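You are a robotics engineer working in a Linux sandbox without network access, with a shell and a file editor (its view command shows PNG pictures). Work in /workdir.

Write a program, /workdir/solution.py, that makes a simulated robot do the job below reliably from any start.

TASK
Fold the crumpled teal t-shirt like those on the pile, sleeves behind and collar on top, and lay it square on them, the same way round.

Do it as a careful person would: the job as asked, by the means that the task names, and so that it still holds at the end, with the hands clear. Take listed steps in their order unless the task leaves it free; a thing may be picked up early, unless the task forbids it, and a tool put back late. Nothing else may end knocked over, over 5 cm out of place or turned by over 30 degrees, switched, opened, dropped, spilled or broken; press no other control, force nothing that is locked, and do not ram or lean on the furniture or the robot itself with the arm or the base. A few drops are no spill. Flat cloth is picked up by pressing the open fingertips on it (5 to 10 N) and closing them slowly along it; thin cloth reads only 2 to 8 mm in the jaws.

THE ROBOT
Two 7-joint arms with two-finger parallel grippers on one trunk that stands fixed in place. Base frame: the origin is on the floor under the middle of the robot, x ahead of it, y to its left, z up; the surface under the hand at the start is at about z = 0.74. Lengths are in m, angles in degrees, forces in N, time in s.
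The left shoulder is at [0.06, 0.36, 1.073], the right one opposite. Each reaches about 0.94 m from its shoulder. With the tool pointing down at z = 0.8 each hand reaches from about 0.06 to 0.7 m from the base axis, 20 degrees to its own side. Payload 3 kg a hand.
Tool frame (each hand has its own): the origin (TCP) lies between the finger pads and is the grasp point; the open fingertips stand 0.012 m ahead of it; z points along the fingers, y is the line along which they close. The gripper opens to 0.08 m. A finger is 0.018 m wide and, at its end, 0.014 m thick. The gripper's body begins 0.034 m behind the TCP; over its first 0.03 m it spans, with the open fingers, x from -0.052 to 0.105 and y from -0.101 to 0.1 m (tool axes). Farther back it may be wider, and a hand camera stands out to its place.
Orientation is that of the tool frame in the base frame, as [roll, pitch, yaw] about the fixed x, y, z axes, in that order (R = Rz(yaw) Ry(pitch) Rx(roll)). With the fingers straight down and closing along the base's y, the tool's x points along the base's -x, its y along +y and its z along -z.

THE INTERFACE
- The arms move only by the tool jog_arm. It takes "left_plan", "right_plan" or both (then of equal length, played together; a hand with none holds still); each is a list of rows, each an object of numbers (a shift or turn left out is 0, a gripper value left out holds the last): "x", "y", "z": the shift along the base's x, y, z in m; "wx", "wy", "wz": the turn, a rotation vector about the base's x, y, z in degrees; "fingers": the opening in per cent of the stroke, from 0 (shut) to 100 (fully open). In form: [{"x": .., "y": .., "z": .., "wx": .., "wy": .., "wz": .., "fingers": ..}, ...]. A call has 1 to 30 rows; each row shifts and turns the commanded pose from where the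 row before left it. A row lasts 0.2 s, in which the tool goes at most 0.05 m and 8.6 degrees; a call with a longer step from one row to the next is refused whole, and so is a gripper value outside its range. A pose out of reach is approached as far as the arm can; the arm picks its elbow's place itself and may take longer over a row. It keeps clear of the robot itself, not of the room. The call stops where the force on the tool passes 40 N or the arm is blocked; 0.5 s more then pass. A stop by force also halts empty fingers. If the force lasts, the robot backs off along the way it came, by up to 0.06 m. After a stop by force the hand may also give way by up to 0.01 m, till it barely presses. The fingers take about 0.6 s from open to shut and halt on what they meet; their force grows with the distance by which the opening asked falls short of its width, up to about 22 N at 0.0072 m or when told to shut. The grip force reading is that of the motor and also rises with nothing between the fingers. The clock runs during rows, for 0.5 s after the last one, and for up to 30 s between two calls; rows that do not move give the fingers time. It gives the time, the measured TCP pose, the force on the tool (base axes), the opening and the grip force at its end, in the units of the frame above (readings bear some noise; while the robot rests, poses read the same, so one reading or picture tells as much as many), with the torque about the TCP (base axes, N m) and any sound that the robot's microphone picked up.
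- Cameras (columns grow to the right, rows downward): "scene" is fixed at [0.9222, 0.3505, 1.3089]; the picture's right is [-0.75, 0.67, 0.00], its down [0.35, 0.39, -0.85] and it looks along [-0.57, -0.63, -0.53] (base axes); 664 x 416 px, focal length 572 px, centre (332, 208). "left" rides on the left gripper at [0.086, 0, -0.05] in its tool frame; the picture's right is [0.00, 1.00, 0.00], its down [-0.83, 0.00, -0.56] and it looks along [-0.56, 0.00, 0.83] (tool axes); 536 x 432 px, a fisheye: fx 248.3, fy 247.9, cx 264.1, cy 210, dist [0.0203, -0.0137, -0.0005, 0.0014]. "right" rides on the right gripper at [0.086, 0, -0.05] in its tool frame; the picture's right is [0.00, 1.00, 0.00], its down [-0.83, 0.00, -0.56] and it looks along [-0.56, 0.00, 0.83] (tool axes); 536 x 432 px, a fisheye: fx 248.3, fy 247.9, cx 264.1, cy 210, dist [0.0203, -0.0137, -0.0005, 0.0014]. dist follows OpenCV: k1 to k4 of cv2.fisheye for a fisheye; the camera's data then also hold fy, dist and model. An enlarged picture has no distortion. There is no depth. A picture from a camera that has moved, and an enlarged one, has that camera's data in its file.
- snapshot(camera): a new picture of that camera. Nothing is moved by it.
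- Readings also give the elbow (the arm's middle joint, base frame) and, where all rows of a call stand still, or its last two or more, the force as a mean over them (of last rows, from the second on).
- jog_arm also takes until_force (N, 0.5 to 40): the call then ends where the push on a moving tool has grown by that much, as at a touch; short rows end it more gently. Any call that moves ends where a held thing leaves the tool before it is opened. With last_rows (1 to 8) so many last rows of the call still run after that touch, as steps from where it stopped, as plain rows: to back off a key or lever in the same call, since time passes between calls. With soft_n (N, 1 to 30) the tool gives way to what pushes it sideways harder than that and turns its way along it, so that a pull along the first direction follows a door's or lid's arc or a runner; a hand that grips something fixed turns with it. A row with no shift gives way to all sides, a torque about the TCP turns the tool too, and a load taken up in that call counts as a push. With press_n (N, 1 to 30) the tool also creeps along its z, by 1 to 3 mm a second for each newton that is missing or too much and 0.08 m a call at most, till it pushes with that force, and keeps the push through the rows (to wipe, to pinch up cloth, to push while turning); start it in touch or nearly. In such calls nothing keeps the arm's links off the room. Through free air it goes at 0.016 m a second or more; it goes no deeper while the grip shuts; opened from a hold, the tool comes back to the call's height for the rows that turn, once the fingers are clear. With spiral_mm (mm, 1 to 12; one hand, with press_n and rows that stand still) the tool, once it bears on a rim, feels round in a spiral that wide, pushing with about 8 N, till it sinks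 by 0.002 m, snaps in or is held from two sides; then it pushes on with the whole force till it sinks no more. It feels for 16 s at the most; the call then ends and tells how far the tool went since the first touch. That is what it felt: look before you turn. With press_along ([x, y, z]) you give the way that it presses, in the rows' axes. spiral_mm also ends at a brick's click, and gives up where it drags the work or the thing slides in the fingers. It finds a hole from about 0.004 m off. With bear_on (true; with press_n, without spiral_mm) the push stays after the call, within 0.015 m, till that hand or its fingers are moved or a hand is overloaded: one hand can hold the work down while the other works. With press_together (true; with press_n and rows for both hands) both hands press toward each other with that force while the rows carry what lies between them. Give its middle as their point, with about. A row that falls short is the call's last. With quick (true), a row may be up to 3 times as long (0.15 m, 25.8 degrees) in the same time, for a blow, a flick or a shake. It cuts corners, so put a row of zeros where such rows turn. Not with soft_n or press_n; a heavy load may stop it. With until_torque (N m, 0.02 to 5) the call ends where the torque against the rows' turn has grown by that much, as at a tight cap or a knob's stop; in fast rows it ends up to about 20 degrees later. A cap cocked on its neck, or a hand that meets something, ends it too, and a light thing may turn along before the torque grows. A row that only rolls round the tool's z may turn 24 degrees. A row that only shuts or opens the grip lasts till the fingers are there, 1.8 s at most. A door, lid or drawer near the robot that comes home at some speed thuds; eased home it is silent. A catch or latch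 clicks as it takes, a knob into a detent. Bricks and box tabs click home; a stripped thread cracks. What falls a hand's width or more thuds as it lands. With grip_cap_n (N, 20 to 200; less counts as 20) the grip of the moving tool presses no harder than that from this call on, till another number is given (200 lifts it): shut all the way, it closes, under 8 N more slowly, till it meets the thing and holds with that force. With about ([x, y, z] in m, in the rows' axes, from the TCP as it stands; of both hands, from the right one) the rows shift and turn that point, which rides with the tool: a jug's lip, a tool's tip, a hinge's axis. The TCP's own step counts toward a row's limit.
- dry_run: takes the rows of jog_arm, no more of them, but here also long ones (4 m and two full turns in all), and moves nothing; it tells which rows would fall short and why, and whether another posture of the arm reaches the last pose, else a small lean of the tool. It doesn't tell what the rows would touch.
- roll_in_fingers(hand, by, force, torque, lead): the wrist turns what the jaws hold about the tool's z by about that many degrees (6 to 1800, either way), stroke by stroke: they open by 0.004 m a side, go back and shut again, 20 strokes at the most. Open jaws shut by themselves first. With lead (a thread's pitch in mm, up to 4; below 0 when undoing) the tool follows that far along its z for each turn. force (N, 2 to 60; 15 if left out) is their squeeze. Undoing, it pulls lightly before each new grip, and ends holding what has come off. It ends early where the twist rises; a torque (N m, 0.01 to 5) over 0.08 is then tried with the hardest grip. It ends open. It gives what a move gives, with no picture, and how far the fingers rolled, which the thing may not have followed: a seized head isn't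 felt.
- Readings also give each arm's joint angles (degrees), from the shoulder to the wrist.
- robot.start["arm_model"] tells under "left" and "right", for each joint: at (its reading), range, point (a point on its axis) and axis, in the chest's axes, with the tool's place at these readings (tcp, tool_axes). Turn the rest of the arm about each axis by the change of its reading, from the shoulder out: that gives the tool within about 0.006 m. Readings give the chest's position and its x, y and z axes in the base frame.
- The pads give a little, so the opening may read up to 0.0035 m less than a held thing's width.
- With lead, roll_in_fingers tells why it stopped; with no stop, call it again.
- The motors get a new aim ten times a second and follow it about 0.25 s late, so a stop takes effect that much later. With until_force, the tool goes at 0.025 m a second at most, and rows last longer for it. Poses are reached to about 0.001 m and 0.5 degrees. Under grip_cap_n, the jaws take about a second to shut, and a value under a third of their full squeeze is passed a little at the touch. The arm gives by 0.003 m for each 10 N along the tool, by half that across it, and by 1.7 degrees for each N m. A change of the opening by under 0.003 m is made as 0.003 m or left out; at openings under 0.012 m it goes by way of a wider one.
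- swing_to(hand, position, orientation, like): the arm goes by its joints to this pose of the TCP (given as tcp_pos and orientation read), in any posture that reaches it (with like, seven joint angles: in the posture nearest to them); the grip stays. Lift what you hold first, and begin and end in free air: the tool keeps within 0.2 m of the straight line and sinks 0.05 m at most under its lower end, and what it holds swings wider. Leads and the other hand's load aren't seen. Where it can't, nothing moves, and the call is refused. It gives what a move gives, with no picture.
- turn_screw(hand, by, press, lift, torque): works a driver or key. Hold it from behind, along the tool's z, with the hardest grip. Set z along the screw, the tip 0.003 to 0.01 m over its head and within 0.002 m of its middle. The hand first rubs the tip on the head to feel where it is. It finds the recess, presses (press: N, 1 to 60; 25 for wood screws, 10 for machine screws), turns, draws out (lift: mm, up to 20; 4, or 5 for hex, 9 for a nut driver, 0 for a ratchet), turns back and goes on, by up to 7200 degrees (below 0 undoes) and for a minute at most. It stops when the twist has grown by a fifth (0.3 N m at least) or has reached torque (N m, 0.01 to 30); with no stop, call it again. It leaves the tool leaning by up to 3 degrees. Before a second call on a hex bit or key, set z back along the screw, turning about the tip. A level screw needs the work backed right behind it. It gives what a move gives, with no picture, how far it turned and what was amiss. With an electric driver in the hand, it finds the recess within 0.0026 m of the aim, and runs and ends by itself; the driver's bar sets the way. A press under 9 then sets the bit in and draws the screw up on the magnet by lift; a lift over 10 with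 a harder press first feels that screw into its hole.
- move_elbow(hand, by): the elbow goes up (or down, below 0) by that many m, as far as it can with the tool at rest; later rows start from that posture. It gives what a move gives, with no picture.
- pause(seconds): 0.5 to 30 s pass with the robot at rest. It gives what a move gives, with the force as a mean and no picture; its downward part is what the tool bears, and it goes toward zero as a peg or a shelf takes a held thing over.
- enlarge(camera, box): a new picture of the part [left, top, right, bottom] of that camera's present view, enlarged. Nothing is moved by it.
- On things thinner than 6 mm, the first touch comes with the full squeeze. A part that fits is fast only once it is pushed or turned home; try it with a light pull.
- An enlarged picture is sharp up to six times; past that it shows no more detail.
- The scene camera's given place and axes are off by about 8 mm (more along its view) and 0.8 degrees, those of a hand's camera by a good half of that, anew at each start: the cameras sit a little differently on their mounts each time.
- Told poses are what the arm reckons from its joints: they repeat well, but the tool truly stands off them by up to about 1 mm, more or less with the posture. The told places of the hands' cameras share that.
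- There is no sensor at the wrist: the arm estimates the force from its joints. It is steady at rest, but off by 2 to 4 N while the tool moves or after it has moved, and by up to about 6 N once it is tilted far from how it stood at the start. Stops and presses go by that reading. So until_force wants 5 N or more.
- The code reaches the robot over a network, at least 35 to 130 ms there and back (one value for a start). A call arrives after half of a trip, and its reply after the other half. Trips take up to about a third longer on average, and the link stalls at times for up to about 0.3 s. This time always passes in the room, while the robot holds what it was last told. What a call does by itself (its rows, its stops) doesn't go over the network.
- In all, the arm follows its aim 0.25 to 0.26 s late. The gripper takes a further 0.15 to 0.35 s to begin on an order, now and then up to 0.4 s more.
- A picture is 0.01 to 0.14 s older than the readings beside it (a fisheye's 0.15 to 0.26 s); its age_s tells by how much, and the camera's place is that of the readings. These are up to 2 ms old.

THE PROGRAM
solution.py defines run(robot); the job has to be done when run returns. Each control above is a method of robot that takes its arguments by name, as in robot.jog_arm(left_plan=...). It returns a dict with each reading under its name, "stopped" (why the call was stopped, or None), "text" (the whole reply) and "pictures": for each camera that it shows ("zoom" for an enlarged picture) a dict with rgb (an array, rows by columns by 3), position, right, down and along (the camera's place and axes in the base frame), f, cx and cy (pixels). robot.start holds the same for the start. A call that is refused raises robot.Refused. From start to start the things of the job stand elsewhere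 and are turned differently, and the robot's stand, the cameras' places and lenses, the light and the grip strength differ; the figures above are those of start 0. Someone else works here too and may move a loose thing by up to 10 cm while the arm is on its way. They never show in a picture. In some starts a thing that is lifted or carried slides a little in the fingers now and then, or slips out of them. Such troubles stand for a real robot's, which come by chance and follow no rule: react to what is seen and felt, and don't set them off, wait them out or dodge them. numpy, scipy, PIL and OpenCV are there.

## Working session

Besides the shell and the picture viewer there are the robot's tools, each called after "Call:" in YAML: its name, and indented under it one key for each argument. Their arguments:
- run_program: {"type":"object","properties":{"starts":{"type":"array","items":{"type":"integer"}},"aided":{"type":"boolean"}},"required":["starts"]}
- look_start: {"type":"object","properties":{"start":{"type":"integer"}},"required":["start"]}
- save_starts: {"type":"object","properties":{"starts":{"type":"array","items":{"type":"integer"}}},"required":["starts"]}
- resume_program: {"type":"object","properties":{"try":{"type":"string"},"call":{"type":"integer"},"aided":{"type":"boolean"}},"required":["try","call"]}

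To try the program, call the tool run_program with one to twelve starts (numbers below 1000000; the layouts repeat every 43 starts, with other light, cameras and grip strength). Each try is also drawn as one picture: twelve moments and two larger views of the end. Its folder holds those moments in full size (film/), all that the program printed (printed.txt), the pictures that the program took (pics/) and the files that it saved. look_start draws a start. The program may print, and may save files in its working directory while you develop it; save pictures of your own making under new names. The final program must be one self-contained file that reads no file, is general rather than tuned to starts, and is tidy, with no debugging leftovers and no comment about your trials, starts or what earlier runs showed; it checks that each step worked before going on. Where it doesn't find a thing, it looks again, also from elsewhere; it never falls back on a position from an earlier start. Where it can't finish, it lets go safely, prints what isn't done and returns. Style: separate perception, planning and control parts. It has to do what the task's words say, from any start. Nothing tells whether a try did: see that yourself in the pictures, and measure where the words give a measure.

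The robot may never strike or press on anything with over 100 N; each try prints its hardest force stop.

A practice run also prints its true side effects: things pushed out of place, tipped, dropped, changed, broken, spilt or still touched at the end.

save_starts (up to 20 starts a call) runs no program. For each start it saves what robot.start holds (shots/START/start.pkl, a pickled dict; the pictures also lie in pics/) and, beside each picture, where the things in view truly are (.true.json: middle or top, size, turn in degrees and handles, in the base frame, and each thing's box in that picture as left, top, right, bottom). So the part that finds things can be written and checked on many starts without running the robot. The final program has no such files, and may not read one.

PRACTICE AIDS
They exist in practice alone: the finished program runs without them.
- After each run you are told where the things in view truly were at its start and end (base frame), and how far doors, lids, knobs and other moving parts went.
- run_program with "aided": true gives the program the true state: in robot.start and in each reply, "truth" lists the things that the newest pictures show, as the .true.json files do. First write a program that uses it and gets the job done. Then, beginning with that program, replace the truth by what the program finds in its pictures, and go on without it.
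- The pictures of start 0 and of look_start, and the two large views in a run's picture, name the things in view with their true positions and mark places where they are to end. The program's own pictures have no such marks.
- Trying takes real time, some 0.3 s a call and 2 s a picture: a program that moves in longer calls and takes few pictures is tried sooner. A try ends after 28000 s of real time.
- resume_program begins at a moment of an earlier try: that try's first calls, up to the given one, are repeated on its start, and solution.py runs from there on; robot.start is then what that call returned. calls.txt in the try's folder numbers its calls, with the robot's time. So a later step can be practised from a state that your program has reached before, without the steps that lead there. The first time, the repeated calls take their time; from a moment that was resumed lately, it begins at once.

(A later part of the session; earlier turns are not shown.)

```bash
cd /workdir && sed -n 1,520p solution.py
```

```text
"""Fold a crumpled t-shirt like those on the pile and lay it square on them.

The shirt is hung and laid down until it lies flat and face up, and its sides
are folded under. Picked up across its middle it hangs doubled, and is laid
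so on the pile. That takes both hands, so the pile is first slid within their
reach, and afterwards back to where it stood.
"""

import cv2
import numpy as np
from scipy import ndimage, optimize
from scipy.spatial.transform import Rotation

HANDS = ("left", "right")
SIDE = {"left": 1, "right": -1}
OTHER = {"left": "right", "right": "left"}
TABLE_Z = 0.74
FINGERTIP = 0.014  # the TCP's height over what the fingertips rest on
TOUCH_Z = TABLE_Z + FINGERTIP
SHIRT_LENGTH, SHIRT_WIDTH = 0.43, 0.31


class Trouble(Exception):
    """A step did not work out."""


def unit(v):
    v = np.asarray(v, float)
    return v / max(np.linalg.norm(v), 1e-9)


def distance(a, b):
    return np.linalg.norm(np.subtract(a, b), axis=-1)


def heading(v):
    return float(np.degrees(np.arctan2(v[1], v[0])))


def direction(degrees):
    return np.array([np.cos(np.radians(degrees)), np.sin(np.radians(degrees))])


def wrap(degrees):
    return (degrees + 180.0) % 360.0 - 180.0


class Frame:
    """Axes on the table: v runs along a shirt towards its collar, u to the left of that."""

    def __init__(self, origin, yaw):
        self.origin, self.yaw = np.asarray(origin, float), yaw
        self.up, self.left = direction(yaw), direction(yaw + 90)

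    def at(self, u, v):
        return self.origin + u * self.left + v * self.up

    def local(self, points):
        return (points - self.origin) @ np.array([self.left, self.up]).T


# ---------------------------------------------------------------- perception

CELL = 0.002
ORIGIN = np.array([0.1, -0.9])
SHAPE = (500, 750)
GRID = ORIGIN + CELL * np.stack(np.indices(SHAPE), -1)


def project(picture, points):
    """Pixels at which a fisheye picture shows points of the base frame."""
    d = points - picture["position"]
    x, y, z = d @ picture["right"], d @ picture["down"], d @ picture["along"]
    r = np.hypot(x, y) + 1e-12
    t = np.arctan2(r, z)
    t = t * np.polyval([*picture["dist"][::-1], 1.0], t * t)
    return np.stack([picture["cx"] + picture["f"] * t * x / r,
                     picture["cy"] + picture["fy"] * t * y / r], -1)


def top_view(picture, z):
    """The picture redrawn on GRID, as if all that it shows lay at height z."""
    uv = project(picture, np.dstack([GRID, np.full(SHAPE, z)])).astype(np.float32)
    return cv2.remap(picture["rgb"], uv[..., 0], uv[..., 1], cv2.INTER_LINEAR)


def remounted(picture, error):
    """The picture with its camera shifted (m) and turned (rad) in its own axes."""
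    axes = np.array([picture["right"], picture["down"], picture["along"]])
    right, down, along = Rotation.from_rotvec(error[3:]).as_matrix().T @ axes
    return dict(picture, position=picture["position"] + error[:3] @ axes, right=right, down=down, along=along)


def calibrate(pictures, pixels, guess):
    """From one point seen in all pictures, and a guess of it that is good in height:
    how the camera truly sits on its mount, the point's height, and the worst misfit in pixels."""
    spread = np.array([0.004] * 3 + [0.008] * 3 + [0.05, 0.05, 0.0015])
    prior = np.array([0] * 6 + [*guess])

    def misfit(v):
        off = [project(remounted(picture, v[:6]), v[6:]) - pixel for picture, pixel in zip(pictures, pixels)]
        return np.concatenate([np.ravel(off) / 0.3, (v - prior) / spread])

    fit = optimize.least_squares(misfit, prior, x_scale=0.01, loss="soft_l1", f_scale=2.0)
    return fit.x[:6], fit.x[8], 0.3 * np.abs(fit.fun[:-9]).max()


def morph(mask, operation, radius):
    n = 2 * int(round(radius / CELL)) + 1
    disc = cv2.getStructuringElement(cv2.MORPH_ELLIPSE, (n, n))
    return cv2.morphologyEx(mask.astype(np.uint8), operation, disc) > 0


def teal_mask(view):
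    r, g, b = cv2.GaussianBlur(view.astype(np.float32), (0, 0), 0.7).transpose(2, 0, 1)
    return morph((g - r > 0.22 * g + 2) & (b - r > 0.15 * b) & (b < 1.35 * g), cv2.MORPH_OPEN, 0.002)


class Cloth:
    """The silhouette of a teal thing seen from above, and the light print on it."""

    def __init__(self, view, mask):
        self.mask = mask
        self.points = GRID[mask]
        self.middle = self.points.mean(0)
        self.area = len(self.points) * CELL ** 2
        contours, _ = cv2.findContours(mask.astype(np.uint8), cv2.RETR_EXTERNAL, cv2.CHAIN_APPROX_NONE)
        self.rim = ORIGIN + CELL * max(contours, key=len)[:, 0, ::-1]
        red, green = view[mask][:, 0].astype(float), view[mask][:, 1].astype(float)
        light = np.clip((red - np.median(red) - 0.25 * np.median(green)) / (0.8 * np.median(green)), 0, 1)
        light *= morph(mask, cv2.MORPH_ERODE, 0.008)[mask]
        self.printed = light.sum() * CELL ** 2 > 0.0004
        self.print_middle = light @ self.points / max(light.sum(), 1e-9)

    def tip(self, point, radius=0.03):
        """The outward direction at a point of the rim, and how sharp the rim is there (0.5: a right angle)."""
        near = self.points[distance(self.points, point) < radius]
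        return unit(point - near.mean(0)), 1 - len(near) * CELL ** 2 / (0.5 * np.pi * radius ** 2)

    def tips(self):
        """The corners of the rim, sharpest first."""
        found = []
        for sharpness, index in sorted(((self.tip(p)[1], k) for k, p in enumerate(self.rim[::2])), reverse=True):
            point = self.rim[2 * index]
            if (sharpness > 0.15 or not found) and all(distance(point, q) > 0.05 for q in found):
                found.append(point)
        return found

    def farthest(self, towards):
        reach = self.rim @ unit(towards)
        lead = self.rim[reach > reach.max() - 0.003]
        lead = lead[distance(lead, self.rim[reach.argmax()]) < 0.02]
        return lead[distance(lead, lead.mean(0)).argmin()]

    def off_rim(self, a, b):
        """How far the line from a to b strays from the rim."""
        return max(distance(self.rim, p).min() for p in np.linspace(a, b, 15))

    def span(self, frame, u=None, v=None):
        """Where the cloth begins and ends along the line of a frame with the given u, or the given v."""
        local = frame.local(self.points)
        line = local[np.abs(local[:, 1] - v) < 0.004, 0] if u is None else local[np.abs(local[:, 0] - u) < 0.004, 1]
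        if not len(line):
            raise Trouble("the shirt does not lie where it should")
        return line.min(), line.max()

    def box(self):
        """The frame at the middle of the rectangle round it, and that rectangle's length and width."""
        middle, size, turn = cv2.minAreaRect((self.rim * 1000).astype(np.float32))
        if turn > 45:
            size, turn = size[::-1], turn - 90
        return Frame(np.array(middle) / 1000, turn), np.array(size) / 1000 + CELL

    def bulge(self, frame):
        """How far anything sticks out from the sides of a folded shirt that has this frame at its middle."""
        sides = np.abs([self.span(frame, v=v) for v in np.linspace(-0.09, 0.08, 35)])
        return (sides.max(0) - np.median(sides, 0)).max()

    def shape(self):
        """Its length, its width and the place of the print within them."""
        frame, size = self.box()
        return np.array([*size, *frame.local(self.print_middle)])


def find_cloths(picture, z, hidden=None):
    """The teal things in a picture, largest first; hidden masks a part of GRID."""
    view = top_view(picture, z)
    mask = ndimage.binary_fill_holes(teal_mask(view))
    if hidden is not None:
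        mask = morph(mask & ~hidden, cv2.MORPH_OPEN, 0.004)
    labels, _ = ndimage.label(mask)
    areas = np.bincount(labels.ravel()) * CELL ** 2
    return [Cloth(view, labels == k) for k in np.argsort(-areas) if k and areas[k] > 0.008]


def footprint(picture, z, frame, size, top):
    """The part of a top view at height z that a block on the table covers."""
    corners = np.array([frame.at(u, v) for u in (-size[1] / 2, size[1] / 2) for v in (-size[0] / 2, size[0] / 2)])
    eye = picture["position"]
    seen = [eye[:2] + (corners - eye[:2]) * (eye[2] - z) / (eye[2] - height) for height in (TABLE_Z, top)]
    mask = np.zeros(SHAPE, np.uint8)
    hull = cv2.convexHull(np.round((np.vstack(seen) - ORIGIN)[:, ::-1] / CELL).astype(np.int32))
    return cv2.fillConvexPoly(mask, hull, 1) > 0


def find_folded(picture, z, near, within, hidden=None):
    """The folded, printed shirt that lies nearest to a point, or None."""
    def is_folded(cloth):
        size = cloth.box()[1]
        return cloth.printed and cloth.area > 0.8 * size.prod() and 0.14 < size.min() and size.max() < 0.3

    found = [c for c in find_cloths(picture, z, hidden) if is_folded(c) and distance(c.middle, near) < within]
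    return min(found, key=lambda c: distance(c.middle, near), default=None)


def front_edge(picture, behind):
    """The x of the table's front edge: the first step of colour from a point on it towards the robot."""
    view = top_view(picture, TABLE_Z)
    band = np.abs(GRID[0, :, 1] - behind[1]) < 0.1
    covered = morph(teal_mask(view), cv2.MORPH_DILATE, 0.012)
    shade = np.log(np.where(covered[..., None], np.nan, view + 10.0))[:, band]
    steps = np.abs(np.median(np.nan_to_num(shade[5:] - shade[:-5]), axis=1)).sum(1)
    xs = GRID[:-5, 0, 0] + 2.5 * CELL
    first = np.flatnonzero((steps > 0.18) & (xs < behind[0]))
    if not len(first):
        return None
    rows = np.arange(max(first[-1] - 5, 0), first[-1] + 1)
    return float(xs[rows[steps[rows].argmax()]])


def find_hem(cloth):
    """The hem's two corners (the left one first, looking towards the collar), or None."""
    best, best_misfit = None, 0.03
    tips = cloth.tips()
    for a in tips:
        for b in tips:
            if abs(distance(a, b) - SHIRT_WIDTH) < 0.045:
                frame = hem_frame((a, b))
                misfit = max(cloth.off_rim(a, b), *(cloth.off_rim(p, p + 0.12 * frame.up) for p in (a, b)))
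                misfit += 0.012 * abs(frame.up[1])  # a side edge can look much the same
                if misfit < best_misfit and frame.local(cloth.middle)[1] > 0.12:
                    best, best_misfit = (a, b), misfit
    return best


def hem_frame(hem):
    return Frame((hem[0] + hem[1]) / 2, wrap(heading(hem[0] - hem[1]) - 90))


def flat_frame(cloth, hem):
    """The frame at the hem's middle if the shirt lies flat and face up with its sleeves out, else None."""
    middle = (hem[0] + hem[1]) / 2
    rough = Frame(middle, heading(cloth.print_middle - middle))
    middle = rough.at(np.mean([cloth.span(rough, v=v) for v in (0.03, 0.06, 0.09)]), 0)
    u, v = rough.local(cloth.rim).T
    halves = [(s * u > 0.02) & (s * u < 0.09) for s in (1, -1)]
    collar = [cloth.rim[np.argmax(v + half)] for half in halves]
    frame = Frame(middle, heading(sum(collar) / 2 - middle))
    u, v = frame.local(cloth.rim).T
    widths = [np.ptp(cloth.span(frame, v=level)) for level in (0.04, 0.1, 0.16, 0.22)]
    checks = (all(abs(frame.local(tip)[1] - SHIRT_LENGTH) < 0.025 for tip in collar),
              abs(distance(*collar) - 0.11) < 0.03,
              abs(frame.local(cloth.print_middle)[0]) < 0.014,
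              np.abs(np.subtract(widths, SHIRT_WIDTH)).max() < 0.025,
              all(np.any((s * u > SHIRT_WIDTH / 2 + 0.008) & (v > 0.25)) for s in (1, -1)))
    return frame if all(checks) else None


def strip_frame(strip):
    """The frame at the hem's middle of a shirt whose sides are folded under."""
    rough = Frame(strip.middle, 0)
    low, high = (rough.at(np.mean(strip.span(rough, v=v)), v) for v in (-0.1, 0.14))
    rough = Frame(low, heading(high - low))
    return Frame(rough.at(0, strip.span(rough, u=0)[0]), rough.yaw)

# ------------------------------------------------------------------ planning
# A pose is [x, y, z, yaw, lean x, lean y]: the fingers point down, turned by
# yaw, and then lean by so many degrees towards the base's x and y.
# A path is a list of {hand: pose}.

SHOULDER = {hand: np.array([0.06, 0.36 * SIDE[hand], 1.073]) for hand in HANDS}
ARM_SPAN, WRIST_OFFSET, HAND_LENGTH = (0.235, 0.708), 0.088, 0.207
FARTHEST_X = 0.862  # up to here a hand can fold cloth across the robot's middle
FINGERS_DOWN = Rotation.from_euler("y", 180, degrees=True)


def rotation(pose):
    lean = Rotation.from_rotvec([pose[5], -pose[4], 0], degrees=True)
    return lean * Rotation.from_euler("z", pose[3], degrees=True) * FINGERS_DOWN


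def pose_of(hand, position, orientation):
    turn = Rotation.from_euler("xyz", orientation, degrees=True)
    fingers = turn.apply([0, 0, 1])
    lean = unit(fingers[:2]) * np.degrees(np.arccos(np.clip(-fingers[2], -1, 1)))
    upright = Rotation.from_rotvec([-lean[1], lean[0], 0], degrees=True) * turn
    middle = -45.0 * SIDE[hand]
    yaw = middle + wrap(heading(upright.apply([0, 1, 0])) - 90 - middle)
    return np.array([*position, yaw, *lean])


def overreach(hand, pose):
    """1 if a pose is too far for the arm, -1 if it is too near its shoulder, else 0."""
    fingers = rotation(pose).apply([0, 0, 1])
    arm = pose[:3] - HAND_LENGTH * fingers - SHOULDER[hand]
    along = arm @ fingers
    span = np.hypot(along, np.linalg.norm(arm - along * fingers) - WRIST_OFFSET)
    return int(span > ARM_SPAN[1]) - int(span < ARM_SPAN[0])


def reach_for(hand, point, yaw, lean=(0, 0), level=False):
    """The pose that reaches a point with the least extra lean; with level, both fingertips stay equally high."""
    pose = np.array([*point, yaw, *lean], float)
    away = unit((pose[:3] - SHOULDER[hand])[:2])
    if level and abs(away @ direction(yaw)) > 0.5:
        away = direction(yaw) * np.sign(away @ direction(yaw))
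    away *= overreach(hand, pose)
    while overreach(hand, pose) and np.linalg.norm(pose[4:]) < 48:
        pose[4:] += 2 * away
    return pose


def clears_table(pose):
    """Whether the gripper's body stays above fingertips that rest on the table."""
    corners = [[x, y, -0.046] for x in (-0.035, 0.105) for y in (-0.04, 0.04)] + \
              [[x, y, -0.046] for x in (-0.035, 0.035) for y in (-0.1, 0.1)]
    return rotation(pose).apply(corners)[:, 2].min() > 0.004


def yaw_margin(hand, point, yaw):
    """Degrees left to the wrist's stop."""
    middle = heading(np.asarray(point)[:2] - SHOULDER[hand][:2]) - 45 * SIDE[hand]
    return min(164 - abs(yaw - middle), 175 - abs(yaw + 45 * SIDE[hand]))


def posture(model, hand, pose, swivel):
    """Joint angles for a pose with the elbow turned outward by swivel, but not sticking out to the side."""
    rest, points, axes = (np.array(model[key]) for key in ("at", "point", "axis"))
    chest = np.array([0, 0, SHOULDER[hand][2]])
    limit = max(abs(SHOULDER[hand][1]), SIDE[hand] * pose[1] - 0.15)

    def misfit(joints):
        turn, shift = Rotation.identity(), chest
        for k, angle in enumerate(joints - rest):
            if k == 3:
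                elbow = turn.apply(points[k]) + shift
            turned = turn * Rotation.from_rotvec(axes[k] * angle, degrees=True)
            turn, shift = turned, shift + turn.apply(points[k]) - turned.apply(points[k])
        tool = turn * Rotation.from_matrix(np.transpose(model["tool_axes"]))
        outside = max(SIDE[hand] * elbow[1] - limit, 0)
        return [*1000 * (turn.apply(model["tcp"]) + shift - pose[:3]),
                *5 * (tool * rotation(pose).inv()).as_rotvec(degrees=True), 200 * outside, 0.03 * (joints[2] - swivel)]

    low, high = np.array(model["range"]).T
    inward = -SIDE[hand] * heading(pose[:3] - SHOULDER[hand])
    guess = np.clip([inward, 10, 0, 110, 0, 70, inward + SIDE[hand] * pose[3]], low + 1, high - 1)
    return optimize.least_squares(misfit, guess, bounds=(low, high), max_nfev=60).x


def look_pose(point, height, yaw):
    """Pose of the right hand with its camera over a point and looking nearly straight down."""
    pose = np.array([0, 0, 0, yaw, *(-20 * direction(yaw))], float)
    camera = np.array([*(point + 0.02 * direction(yaw)), TABLE_Z + height])
    pose[:3] = camera - rotation(pose).apply([0.086, 0, -0.05])
    while overreach("right", pose):
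        pose[:2] -= 0.01 * overreach("right", pose) * unit((pose[:3] - SHOULDER["right"])[:2])
    return pose


class Site:
    """The pile, and the parts of the table that the work uses."""

    def __init__(self, pile, top, edge):
        self.pile, self.size = pile.box()
        self.print_place = self.pile.local(pile.print_middle)
        self.top, self.edge = top, edge
        self.home = self.pile.origin  # where the pile belongs
        self.fetched = False  # whether it was slid away from there
        self.loaded = False  # whether the shirt was taken to the pile
        self.overhang = np.zeros(2)  # how far the shirt on the pile shifts the middle of its outline
        self.near_x = max(edge + 0.03, 0.44)
        self.hem_x = max(edge - 0.005, min(self.pile.origin[0] - 0.055, 0.45))
        self.shirt = np.array([self.pile.origin[0], self.clear_y + 0.15])  # where to look for it

    @property
    def clear_y(self):
        """The y at which the table is clear of the pile."""
        return self.pile.origin[1] + self.size[1] / 2 + 0.04

    def suits(self, frame):
        """Whether a flat shirt with this frame lies where it can be folded."""
        x, y = frame.origin
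        nearest = max(self.hem_x - 0.025, self.edge - 0.02)
        return abs(frame.yaw) < 7 and abs(y) < 0.04 and nearest < x < self.hem_x + 0.022


class Grip:
    """A place to pinch. The jaws close across yaw; inward points to more cloth."""

    def __init__(self, hand, point, yaw, inward, lean=(0, 0), turn=0.0, swivel=0):
        self.hand, self.point, self.yaw, self.inward, self.lean = hand, point, yaw, inward, lean
        self.turn = turn  # how far the hand turns once the cloth hangs
        self.swivel = swivel  # how far the elbow is to stand out

    def pose(self, z, by=0.0):
        return reach_for(self.hand, [*(self.point + by), z], self.yaw, self.lean, level=True)

    def reachable(self):
        pose = self.pose(TOUCH_Z)
        return not overreach(self.hand, pose) and clears_table(pose)


def tip_grip(cloth, hand, tip, final):
    """The grip on a tip of the cloth that is to point along the heading final once it hangs."""
    outward, _ = cloth.tip(tip)
    turn = wrap(final - heading(outward))
    grips = [Grip(hand, tip - 0.012 * outward, heading(outward) + 90 * k, -outward, turn=turn) for k in range(-5, 6, 2)]

    def merit(grip):
        margin = min(yaw_margin(hand, tip, grip.yaw), yaw_margin(hand, [0.5, 0.15 * SIDE[hand]], grip.yaw + turn))
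        return min(margin, 5), grip.reachable(), margin

    return max(grips, key=merit)


def pair_grips(cloth, tips, final):
    """Uncrossed grips on two tips, the left hand's first; they are to point along final and its mirror image."""
    tips = sorted(tips, key=heading, reverse=True)
    return [tip_grip(cloth, hand, tip, final * SIDE[hand]) for hand, tip in zip(HANDS, tips)]


def hanging_grip(cloth, first=None):
    """The grip by which the right hand hangs the shirt: a given tip, else the sharpest on its own side."""
    rim = sorted(cloth.rim[::3], key=lambda p: cloth.tip(p)[1] + (p[1] < cloth.middle[1]), reverse=True)
    for tip in ([] if first is None else [first]) + rim:
        grip = tip_grip(cloth, "right", tip, 90)
        if grip.reachable():
            return grip
    raise Trouble("the shirt is out of reach")


def next_steps(cloth, hem, done):
    """The layings that would bring the shirt nearer to lying flat after the steps done so far, best first.

    Trailed out, it ends in two opposite corners. Laid by these ends, it is a triangle whose longer side joins the
    sleeves. Laid by the sleeves, it shows its hem. Laid by the hem, it is flat, and may have to be turned over."""
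    last = done[-1] if done else None
    turned = abs(hem_frame(hem).yaw) if hem else 180
    share = cloth.area / (SHIRT_LENGTH * SHIRT_WIDTH)
    if done[-3::2] == ["failed", "failed"] or (len(done) >= 10 and "trail" not in done[-10:]):
        return []
    if turned < 25 and share > 0.9 and not cloth.printed:
        return ["turn"]
    if turned < 100 and done[-2:] != ["hem", "hem"]:
        return ["hem", "sleeves"]
    if hem or (share > 0.6 and last in ("turn", "hem", "sleeves") and done[-2:] != ["sleeves", "sleeves"]):
        return ["sleeves"]
    return {"trail": ["ends"], "ends": ["side"]}.get(last, [])


def trailing_paths(site, grip):
    """Two paths: hang the shirt from one hand, then trail it out to the left."""
    x, y, yaw = site.near_x + 0.1, site.clear_y, grip.yaw + grip.turn
    lift = [grip.pose(TOUCH_Z + 0.2, [0, 0.03]), reach_for(grip.hand, [x, y + 0.1, TABLE_Z + 0.54], grip.yaw)]
    lay = [reach_for(grip.hand, [x, y + aside, TABLE_Z + up], yaw)
           for aside, up in ((0.1, 0.54), (0, 0.48), (0.5, 0.025))]
    return [{grip.hand: pose} for pose in lift], [{grip.hand: pose} for pose in lay]


def laying(site, grips, drop, end, way, across=90):
    """The grips, a path that hangs the shirt between them, and one that lays it down along the heading way to end.

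    across is the heading from the right hand to the left one once it hangs, and drop is its length then.
    None if the grips are out of reach."""
    if not all(grip.reachable() for grip in grips):
        return None
    left, right = (grip.point for grip in grips)
    half = (distance(left, right) - 0.01) / 2

    def held(middle, z, share=1.0):
        line = direction(across + (1 - share) * wrap(heading(left - right) - across))
        return {g.hand: reach_for(g.hand, [*(middle + SIDE[g.hand] * half * line), z], g.yaw + share * g.turn, g.lean)
                for g in grips}

    def in_reach(middle):
        poses = held(middle, high)
        return not any(overreach(hand, pose) or np.linalg.norm(pose[4:]) > 44 for hand, pose in poses.items())

    high, first = TABLE_Z + drop + 0.03, np.maximum(end - (drop + 0.04) * direction(way), [site.edge + 0.01, -1])
    start, middle = (left + right) / 2, np.array([site.near_x + 0.13, first[1]])
    lift = [held(start + (middle - start) * t, TOUCH_Z + 0.08 + drop * t, t) for t in (0, 0.33, 0.67, 1)]
    first = next(filter(in_reach, np.linspace(first, middle, 60)), middle)
    return grips, lift, [held(p[:2], p[2]) for p in np.linspace([*first, high], [*end, TOUCH_Z + 0.006], 5)]


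def laying_for(step, site, cloth, hem):
    """The laying that makes one of next_steps, or None."""
    y = min(site.clear_y + 0.325, 0)
    ends = cloth.farthest([0, 1]), cloth.farthest([0, -1])
    if step == "ends":
        return laying(site, pair_grips(cloth, ends, 90), 0.27, [site.near_x + 0.04, y], 180)
    if step == "hem":
        return laying(site, pair_grips(cloth, hem, 135), SHIRT_LENGTH, [site.hem_x + 0.01, 0], 180)
    if step == "turn":
        near = "left" if site.clear_y > -0.34 else "right"
        frame, side, grips = hem_frame(hem), SIDE[near], []
        for hand in HANDS:
            v, yaw, lean = (0.018, 0, 18) if hand == near else (0.28, 180 * side, 0)
            u = np.clip(cloth.span(frame, v=v)[side > 0], -0.165, 0.165) - 0.016 * side
            grips.append(Grip(hand, frame.at(u, v), frame.yaw + yaw, -side * frame.left, lean * frame.up))
        return laying(site, grips, SHIRT_WIDTH, [site.near_x + 0.14, -0.08 * side], -90 * side, 90 + 65 * side)
    if step == "side":
        side = 1 if distance(cloth.farthest([1, 0]), ends[0]) > distance(cloth.farthest([1, 0]), ends[1]) else -1
        sleeves = cloth.farthest([0, side]), cloth.farthest([1, -0.4 * side])
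    else:
        yaw = hem_frame(hem).yaw if hem else 0
        sleeves = [cloth.farthest(direction(yaw + aside)) for aside in (60, -60)]
    return laying(site, pair_grips(cloth, sleeves, 90), 0.32, [site.near_x + 0.34, y], 0)
```

```bash
cd /workdir && sed -n 520,1008p solution.py
```

```text
def side_fold(site, cloth, frame, far, widths):
    """Grips and paths that fold one side under, along a line with these half widths at hem and shoulder."""
    near, inward = OTHER[far], -SIDE[far] * frame.left
    u_hem, u_shoulder = SIDE[far] * np.asarray(widths)
    shoulder = frame.at(u_shoulder, cloth.span(frame, u=0.93 * u_shoulder)[1] - 0.014)
    hem = frame.at(u_hem, cloth.span(frame, u=u_hem)[0] + 0.013)
    shoulder -= max(shoulder[0] - FARTHEST_X, 0) * frame.up
    hem += max(site.edge + 0.014 - hem[0], 0) * frame.up
    grips = [Grip(far, shoulder, frame.yaw - 180 * SIDE[far], -frame.up), Grip(near, hem, frame.yaw, frame.up)]
    lifts = {far: 0.125, near: 0.175 - widths[0]}

    def at(aside, up, share=0.0, rise=0.0):
        poses = {g.hand: g.pose(TOUCH_Z + up + rise * lifts[g.hand], (aside + share * lifts[g.hand]) * inward)
                 for g in grips}
        poses[near][4:] += 15 * rise * frame.up  # this takes the near wrist out of the far arm's way
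        return poses

    fold = [at(0, 0, 0.375, 0.5), at(0, 0, 0.75, 1), at(0.035, 0, 0.95, 1), at(0.02, 0.022), at(0.006, 0.008)]
    return grips, fold, [at(-0.015, 0.018), at(-0.02, 0.11)]


def stacking(site, strip, frame):
    """Grips and paths that hang the strip from its middle and lay it, doubled, on the pile."""
    length = site.size[0]
    v = frame.local(strip.rim)[:, 1].max() - length
    edges = strip.span(frame, v=v)
    crease = Frame(frame.at(np.mean(edges), v), frame.yaw)
    half = max(np.ptp(edges) / 2 - 0.031, 0.049)  # so far in that the jaws also hold the flaps beneath
    # Leaning hands and a wide left elbow keep the arms apart; the right hand's camera has to clear the pile.
    inward, swivel = {"left": 21, "right": 6}, {"left": 40, "right": 20}
    grips = [Grip(hand, crease.at(SIDE[hand] * half, 0), crease.yaw - 90 * SIDE[hand], np.zeros(2),
                  lean=-inward[hand] * SIDE[hand] * crease.left, swivel=swivel[hand]) for hand in HANDS]

    def at(place, ahead, up):
        for lean in range(0, 42, 2):
            poses = {hand: np.array([*place.at(SIDE[hand] * half, ahead), TOUCH_Z + up, place.yaw - 90 * SIDE[hand],
                                     *(lean * place.up - 22 * SIDE[hand] * place.left)]) for hand in HANDS}
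            if all(overreach(hand, pose) <= 0 for hand, pose in poses.items()):
                return poses
        raise Trouble("the pile is out of the hands' reach")

    pile, rise, hang = site.pile, site.top - TABLE_Z, length - 0.025
    end = 0.034 - length / 2
    carry = [at(crease, 0.01, 0.1), at(crease, 0.02, rise + hang + 0.015),
             at(pile, end + hang, rise + hang + 0.015), at(pile, end + 0.55 * hang, rise + 0.55 * hang),
             at(pile, end + 0.02, rise + 0.04), at(pile, end, rise + 0.014)]
    return grips, carry, [at(pile, end - 0.024, rise + 0.026), at(pile, end - 0.03, rise + 0.11)]


def patting_path(site):
    """A path on which the right hand's open fingertips pat down the shirt on the pile."""
    spots = [(u, v) for v in (-0.075, -0.035, 0.005, 0.045) for u in (-0.022, 0.022)]
    stops = [(spots[0], 0.12), *((spot, up) for spot in spots for up in (0.07, 0.024, 0.07)), (spots[-1], 0.12)]
    return [{"right": reach_for("right", [*site.pile.at(*spot), site.top + up], site.pile.yaw)} for spot, up in stops]


def beside(site, strip):
    """Where both hands reach the pile: next to the strip, and not too far out."""
    x = site.pile.origin[0] if site.pile.origin[0] < 0.675 else 0.645
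    return np.array([x, strip.rim[np.abs(strip.rim[:, 0] - x) < 0.13, 1].min() - 0.025 - site.size[1] / 2])


def pushing(site, towards):
    """The right hand's pose for pushing the pile, as a function of how far it has pushed and how high it is.

    At a loaded pile the fingers lean, so that the hand stays clear of the shirt on top."""
    lean, gap = (30, 0.013) if site.loaded else (0, 0.009)
    touch = site.pile.origin - towards * (np.abs(towards) @ site.size / 2 + gap)
    yaw = max(heading(towards) + np.array([-180, 180]), key=lambda yaw: yaw_margin("right", touch, yaw))

    def at(ahead, up=0.0):
        point = [*(touch + ahead * towards), TOUCH_Z + 0.004 + up]
        return {"right": reach_for("right", point, yaw, lean * towards, level=True)}

    return at


def clearing(site, fallen):
    """A grip on the shirt that lies on the pile or has fallen by it, the height there, and a path to take it aside."""
    if fallen:
        grip, floor = hanging_grip(fallen, fallen.rim[distance(fallen.rim, site.pile.origin).argmax()]), TOUCH_Z
    else:
        grip, floor = Grip("right", site.pile.at(0, -0.05), site.pile.yaw + 90, site.pile.up), site.top + FINGERTIP
    x, y = site.near_x + 0.1, min(site.pile.origin[1] + 0.32, 0.1)
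    heap = [reach_for("right", [x, y - aside, TABLE_Z + up], grip.yaw)
            for aside, up in ((0, 0.54), (0, 0.3), (0.02, 0.08))]
    return grip, floor, [{"right": pose} for pose in (grip.pose(TABLE_Z + 0.3), *heap)]

# ------------------------------------------------------------------- control

ROW_KEYS = ("x", "y", "z", "wx", "wy", "wz")
FULLY_OPEN = 0.08
PARK = {hand: np.array([0.36, 0.06 + 0.36 * SIDE[hand], 1.1, -45 * SIDE[hand], 0, 0]) for hand in HANDS}


def jaws(opening):
    """The part of a row that sets the opening; None leaves it as it is."""
    return {} if opening is None else {"fingers": float(100 * opening / FULLY_OPEN)}


def row(before, after, opening):
    turn = (rotation(after) * rotation(before).inv()).as_rotvec(degrees=True)
    return dict(zip(ROW_KEYS, map(float, [*(after - before)[:3], *turn])), **jaws(opening))


class Arms:
    """Moves the two arms along paths and keeps their newest readings."""

    def __init__(self, robot):
        self.robot = robot
        self.state = robot.start
        self.mount_error = np.zeros(6)

    def pose(self, hand):
        return pose_of(hand, self.state[hand + "_tcp_pos"], self.state[hand + "_orientation"])

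    def holds(self, hand):
        return 0.0004 < self.state[hand + "_grip_width"] < 0.015

    def jog(self, plans, **options):
        self.state = self.robot.jog_arm(**{hand + "_plan": rows for hand, rows in plans.items()}, **options)
        if self.state["stopped"] and "until_force" not in options:
            raise Trouble(self.state["stopped"])

    def follow(self, path, step=0.045, opening=None, **options):
        """Takes the hands along a path in rows of at most step."""
        stops = [{hand: self.pose(hand) for hand in path[0]}]
        for goals in path:
            here = stops[-1]
            moves = {hand: goals[hand] - here[hand] for hand in here}
            count = max(int(np.ceil(max(np.linalg.norm(m[:3]) / step, np.linalg.norm(m[3:]) / 8.3, 1)))
                        for m in moves.values())
            stops += [{hand: here[hand] + moves[hand] * (k + 1) / count for hand in here} for k in range(count)]
        for first in range(0, len(stops) - 1, 30):
            leg = stops[first:first + 31]
            self.jog({hand: [row(a[hand], b[hand], opening) for a, b in zip(leg, leg[1:])] for hand in leg[0]},
                     **options)
            if self.state["stopped"]:
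                return
            for hand, goal in leg[-1].items():
                if distance(self.pose(hand)[:3], goal[:3]) > 0.015:
                    raise Trouble(f"the {hand} arm fell short")

    def open(self, hands, opening):
        self.jog({hand: [jaws(opening)] for hand in hands})

    def rise(self, hands, z):
        poses = {hand: self.pose(hand) for hand in hands}
        self.follow([{hand: reach_for(hand, [*p[:2], max(z, p[2])], p[3], p[4:]) for hand, p in poses.items()}])

    def travel(self, hand, pose, swivel=0):
        """Swings an arm through free air into a posture that keeps its elbow off the room and the other arm."""
        joints = posture(self.robot.start["arm_model"][hand], hand, pose, swivel)
        try:
            self.state = self.robot.swing_to(hand=hand, position=pose[:3].tolist(), like=joints.tolist(),
                                             orientation=rotation(pose).as_euler("xyz", degrees=True).tolist())
        except self.robot.Refused:
            self.follow([{hand: pose}])
        if self.state["stopped"]:
            raise Trouble(self.state["stopped"])

    def park(self, hand):
        if distance(self.pose(hand)[:3], PARK[hand][:3]) > 0.02:
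            self.travel(hand, PARK[hand])

    def pinch(self, grips, opening, floor=TOUCH_Z):
        """Presses the open fingertips on the cloth and closes them; after a miss: further in, firmer and slower."""
        order = sorted(grips, key=lambda grip: grip.point[0] + 0.1 * (grip.hand == "right"), reverse=True)
        if order[0].hand == "left":
            self.park("right")
        one_past_other = order[0].point[0] - order[-1].point[0] > 0.2
        for grip in order:
            self.travel(grip.hand, grip.pose(floor + 0.13), 35 if one_past_other else grip.swivel)
        self.follow([{grip.hand: grip.pose(floor + 0.04) for grip in grips}], step=0.025, opening=opening)
        for depth, push, stages in ((0, 8.5, 1), (0.008, 10, 4), (0.016, 10, 4)):
            self.follow([{grip.hand: grip.pose(floor + 0.007, depth * grip.inward) for grip in grips}], until_force=12)
            closing = [jaws(width) for width in (*np.linspace(opening, 0.014, stages)[1:], 0)]
            self.jog({grip.hand: [{}] * 4 + closing for grip in grips}, press_n=push)
            grips = [grip for grip in grips if not self.holds(grip.hand)]
            if not grips:
                return
            self.follow([{grip.hand: grip.pose(floor + 0.025) for grip in grips}], opening=opening)
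        raise Trouble("the fingers caught no cloth")

    def shake(self, axis, stroke=0.14):
        steps = [stroke / 2, -stroke, stroke, -stroke, stroke, -stroke / 2]
        self.jog({hand: [{axis: step} for step in steps] for hand in HANDS}, quick=True)

    def lower(self):
        """Lets what the hands hold down to the table."""
        poses = {hand: self.pose(hand) for hand in HANDS if self.holds(hand)}
        if any(pose[2] > TOUCH_Z + 0.11 for pose in poses.values()):
            self.follow([{hand: reach_for(hand, [*p[:2], TOUCH_Z + 0.11], p[3], p[4:]) for hand, p in poses.items()}])

    def let_go(self):
        """Puts down what the hands hold and takes them away, as far as that can be done."""
        nearer, farther = sorted(HANDS, key=lambda hand: self.pose(hand)[0])
        for step in (self.lower, lambda: self.open(HANDS, 0.03), lambda: self.rise(HANDS, TOUCH_Z + 0.16),
                     lambda: self.park(nearer), lambda: self.park(farther)):
            try:
                step()
            except (Trouble, self.robot.Refused) as trouble:
                print(f"Letting go: {trouble}.")

    def look(self, point, height=0.45, yaw=175):
        """A picture from above a point, taken by the right hand's camera."""
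        for hand in ("right", "left") if self.pose("left")[0] > self.pose("right")[0] + 0.15 else ("left",):
            self.park(hand)
        self.travel("right", look_pose(np.asarray(point), height, yaw))
        self.open(["right"], FULLY_OPEN)
        reply = self.robot.snapshot(camera="right")
        picture = remounted(reply["pictures"]["right"], self.mount_error)
        return picture


# ------------------------------------------------------------------- the job

VIEWPOINTS = ((0.58, -0.4), (0.58, -0.1), (0.58, 0.15), (0.45, -0.6))
LYING_Z = TABLE_Z + 0.01  # the height of a spread shirt's outline
PILE_Z = TABLE_Z + 0.044  # about that of the pile's top
TRIES, SPREADING_STEPS = 5, 30


def outline_z(top):
    """The height at which the outline of a pile is seen from above."""
    return TABLE_Z + 0.6 * (top - TABLE_Z)


def survey(arms):
    """Finds the pile, its height and the table's edge, and calibrates the camera on the pile's print."""
    for point in VIEWPOINTS:
        pile = find_folded(arms.look(point, 0.5), PILE_Z, point, 0.45)
        if pile is None:
            continue
        pictures, pixels = [], []
        for aside, height, yaw in ((0, 0.45, 175), (0.2, 0.42, 175), (0.2, 0.42, 0), (0, 0.42, 0)):
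            picture = arms.look(pile.middle + [0, aside], height, yaw)
            seen = find_folded(picture, PILE_Z, pile.middle, 0.06)
            if seen is not None:
                pictures.append(picture)
                pixels.append(project(picture, np.array([*seen.print_middle, PILE_Z])))
        if len(pictures) < 3:
            continue
        error, top, misfit = calibrate(pictures, pixels, [*pile.print_middle, PILE_Z])
        pictures = [remounted(picture, error) for picture in pictures]
        pile = find_folded(pictures[0], outline_z(top), pile.middle, 0.06)
        if pile is None or misfit > 2:
            continue
        frame, size = pile.box()
        edges = [front_edge(picture, frame.at(u, -size[0] / 2 - 0.04))
                 for picture in pictures[:2] for u in (0, 0.15, 0.3)]
        edges = [edge for edge in edges if edge is not None]
        if edges:
            arms.mount_error = error
            return Site(pile, top, float(np.median(edges)))
    raise Trouble("the pile was not found")


def off_pile(picture, site):
    """The teal things in a picture that are not the pile."""
    return find_cloths(picture, LYING_Z, footprint(picture, LYING_Z, site.pile, site.size + 0.02, site.top))


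def see_shirt(arms, site):
    """The shirt, seen from about straight above it."""
    points = [site.shirt, *VIEWPOINTS]
    for _ in range(len(points) + 2):
        point = points.pop(0)
        picture = arms.look(point)
        if not site.fetched:
            pile = find_folded(picture, outline_z(site.top), site.pile.origin, 0.13)
            if pile is not None and distance(pile.box()[0].origin, site.pile.origin) > 0.03:
                site.pile = pile.box()[0]
        found = off_pile(picture, site)
        if found:
            site.shirt = found[0].middle
            if distance(site.shirt, point) < 0.1:
                return found[0]
            points.insert(0, site.shirt)
        if not points:
            break
    raise Trouble("the shirt was not found")


def see_pile(arms, site, hidden=None):
    """The pile with whatever lies on it, or None if that does not look like folded shirts."""
    z = site.top + 0.015 if site.loaded else outline_z(site.top)
    for aside in (0, 0.08):
        pile = find_folded(arms.look(site.pile.origin + [0, aside]), z, site.pile.origin, 0.16, hidden)
        if pile is not None and np.abs(pile.box()[1] - site.size).max() < 0.04:
            return pile
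    return None


def trail_out(arms, site, grip):
    """Hangs the shirt from one hand and lays it out lengthwise: its far end is then a corner."""
    arms.pinch([grip], 0.034)
    lift, lay = trailing_paths(site, grip)
    arms.follow(lift)
    arms.travel(grip.hand, lay[0][grip.hand])
    arms.follow(lay[1:])
    arms.open([grip.hand], 0.022)
    arms.rise([grip.hand], TOUCH_Z + 0.11)
    site.shirt = np.array([site.near_x + 0.1, site.clear_y + 0.28])


def lay_out(arms, site, plan, shakes):
    """Hangs the shirt between the hands, shakes it along some axes and lays it down again."""
    grips, lift, lay = plan
    arms.pinch(grips, 0.028)
    arms.follow(lift)
    for axis in shakes:
        arms.shake(axis)
    arms.follow(lay[:1])
    arms.follow(lay[1:])
    arms.open(HANDS, 0.022)
    arms.rise(HANDS, TOUCH_Z + 0.11)
    site.shirt = np.mean([poses[hand][:2] for poses in lay for hand in HANDS], axis=0)


def spread(arms, site):
    """Gets the shirt flat and face up with its collar away from the robot; returns it and its frame."""
    done = []
    while len(done) < SPREADING_STEPS:
        cloth = see_shirt(arms, site)
        hem = None if done[-1:] == ["turn"] else find_hem(cloth)  # turning over tucks a corner in
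        frame = flat_frame(cloth, hem) if hem and cloth.printed else None
        if frame and site.suits(frame):
            return cloth, frame
        plans = ((step, laying_for(step, site, cloth, hem)) for step in next_steps(cloth, hem, done))
        step, plan = next(((step, plan) for step, plan in plans if plan), ("trail", None))
        done.append(step)
        try:
            if plan:
                lay_out(arms, site, plan, "" if step in ("ends", "turn") else "zx")
            else:
                trail_out(arms, site, hanging_grip(cloth))
        except Trouble as trouble:
            print(f"Spreading the shirt anew: {trouble}.")
            done.append("failed")
            arms.let_go()
    raise Trouble("the shirt would not lie flat")


def handle(arms, plan, opening, release):
    """Pinches, carries, lets go and brushes off the cloth, with the jaws opened by so much before and after."""
    grips, carry, leave = plan
    arms.pinch(grips, opening)
    arms.follow(carry, step=0.025)
    arms.open(HANDS, release)
    arms.follow(leave)


def fold_sides(arms, site, cloth, frame):
    """Folds both sides under, sleeves and all; returns the strip that is left."""
    half = site.size[1] / 2
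    for far in ("right", "left"):
        handle(arms, side_fold(site, cloth, frame, far, (half + 0.001, half - 0.003)), 0.03, 0.017)
        before, cloth = cloth, see_shirt(arms, site)
        frame = Frame(frame.at(frame.local(cloth.print_middle)[0] - frame.local(before.print_middle)[0], 0), frame.yaw)
        sides = np.array([cloth.span(frame, v=v) for v in np.linspace(0.04, 0.36, 5)])
        if not cloth.printed or np.abs(np.abs(sides[:, int(far == "left")]) - half).max() > 0.03:
            raise Trouble(f"the {far} side did not fold under")
    frame = strip_frame(cloth)
    sides = np.array([cloth.span(frame, v=v) for v in np.linspace(0.02, 0.36, 8)])
    off_centre = abs(frame.local(cloth.print_middle)[0] - site.print_place[0])
    if np.abs(np.abs(sides) - half + 0.002).max() > 0.018 or off_centre > 0.015:
        raise Trouble("the sides are not straight and even")
    return cloth


def push_pile(arms, site, towards, by):
    """One push; it ends early if the fingers meet anything firm."""
    at = pushing(site, towards)
    arms.park("left")
    arms.travel("right", at(-0.02, 0.14)["right"])
    arms.follow([at(-0.02, 0.06)], opening=FULLY_OPEN)
    arms.follow([at(-0.02)], until_force=12)
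    if not arms.state["stopped"]:
        arms.follow([at(by / 2), at(by)], until_force=15)
    off = arms.pose("right") - at(0)["right"]
    done = off[:2] @ towards
    site.pile = Frame(site.pile.origin + max(done, 0) * towards, site.pile.yaw)
    arms.follow([at(done - 0.02, off[2] + 0.005), at(done - 0.02, 0.14)])


def slide_pile(arms, site, goal, axes, hidden=None):
    """Pushes the pile to a goal, along one axis after the other."""
    for axis in axes:
        towards = np.eye(2)[axis] * np.sign((goal - site.pile.origin)[axis])
        for _ in range(8):
            by = (goal - site.pile.origin) @ towards
            if by < 0.015:
                break
            push_pile(arms, site, towards, by)
            seen = see_pile(arms, site, hidden)
            if seen is not None:
                site.pile = Frame(seen.box()[0].origin - site.overhang, seen.box()[0].yaw)
    if distance(site.pile.origin, goal) > 0.035:
        raise Trouble("the pile did not slide where it should")


def fetch_pile(arms, site, strip):
    """Slides the pile to where both hands reach it."""
    pile = see_pile(arms, site)
    if pile is None:
        raise Trouble("the pile was not found again")
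    site.pile, site.fetched = pile.box()[0], True
    if distance(site.pile.origin, site.home) > 0.035:  # someone else has moved it
        site.home = site.pile.origin
    slide_pile(arms, site, beside(site, strip), (1, 0), morph(strip.mask, cv2.MORPH_DILATE, 0.006))


def return_pile(arms, site):
    if site.fetched:
        slide_pile(arms, site, site.home, (0, 1))
        site.fetched = False


def stack(arms, site):
    """Lays the strip, doubled, on the pile and pats it down; returns the stack if it is neat."""
    strip = see_shirt(arms, site)
    plan = stacking(site, strip, strip_frame(strip))
    site.loaded = True
    handle(arms, plan, 0.07, 0.036)
    pats = patting_path(site)
    arms.park("left")
    arms.travel("right", pats[0]["right"])
    arms.follow(pats[1:], step=0.025, opening=0.065)
    top = see_pile(arms, site)
    if top is None:
        raise Trouble("the shirt does not lie folded on the pile")
    site.overhang = top.box()[0].origin - site.pile.origin
    overhang = np.abs(site.pile.local(top.rim)).max(0) - site.size[::-1] / 2
    if overhang.max() > 0.0135 or top.bulge(site.pile) > 0.011:
        raise Trouble("a part of the shirt sticks out")
    if np.any(np.abs(site.pile.local(top.print_middle) - site.print_place) > [0.018, 0.025]):
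        raise Trouble("the shirt does not lie square on the pile")
    return top


def clear_pile(arms, site):
    """Takes a shirt that went badly onto the pile off it again."""
    for _ in range(3 if site.loaded else 0):
        fallen = off_pile(arms.look(site.pile.origin + [0, 0.1]), site)
        if fallen and distance(fallen[0].points, site.pile.origin).min() > 0.17:
            site.loaded, site.overhang, site.shirt = False, np.zeros(2), fallen[0].middle
            return
        grip, floor, path = clearing(site, fallen[0] if fallen else None)
        arms.pinch([grip], 0.034, floor)
        arms.follow(path)
        arms.let_go()
    if site.loaded:
        raise Trouble("the shirt did not come off the pile")


def fold_and_stack(arms, site):
    """One go at the whole job, from however things lie."""
    clear_pile(arms, site)
    return_pile(arms, site)
    cloth, frame = spread(arms, site)
    fetch_pile(arms, site, fold_sides(arms, site, cloth, frame))
    neat = stack(arms, site)
    return_pile(arms, site)
    top = see_pile(arms, site)
    if top is None or np.abs(top.shape() - neat.shape()).max() > 0.012:
        raise Trouble("the shirt shifted while the pile was slid back")


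def run(robot):
    arms, site = Arms(robot), None
    for _ in range(TRIES):
        try:
            site = site or survey(arms)
            fold_and_stack(arms, site)
            print("The shirt lies folded on the pile.")
            return
        except (Trouble, robot.Refused) as trouble:
            print(f"This go failed: {trouble}.")
        finally:
            arms.let_go()
    print("Not done: the shirt does not lie neatly folded on the pile.")
    try:
        if site:
            return_pile(arms, site)
    except (Trouble, robot.Refused) as trouble:
        print(f"Not done either: the pile is not back in its place ({trouble}).")
    arms.let_go()
```

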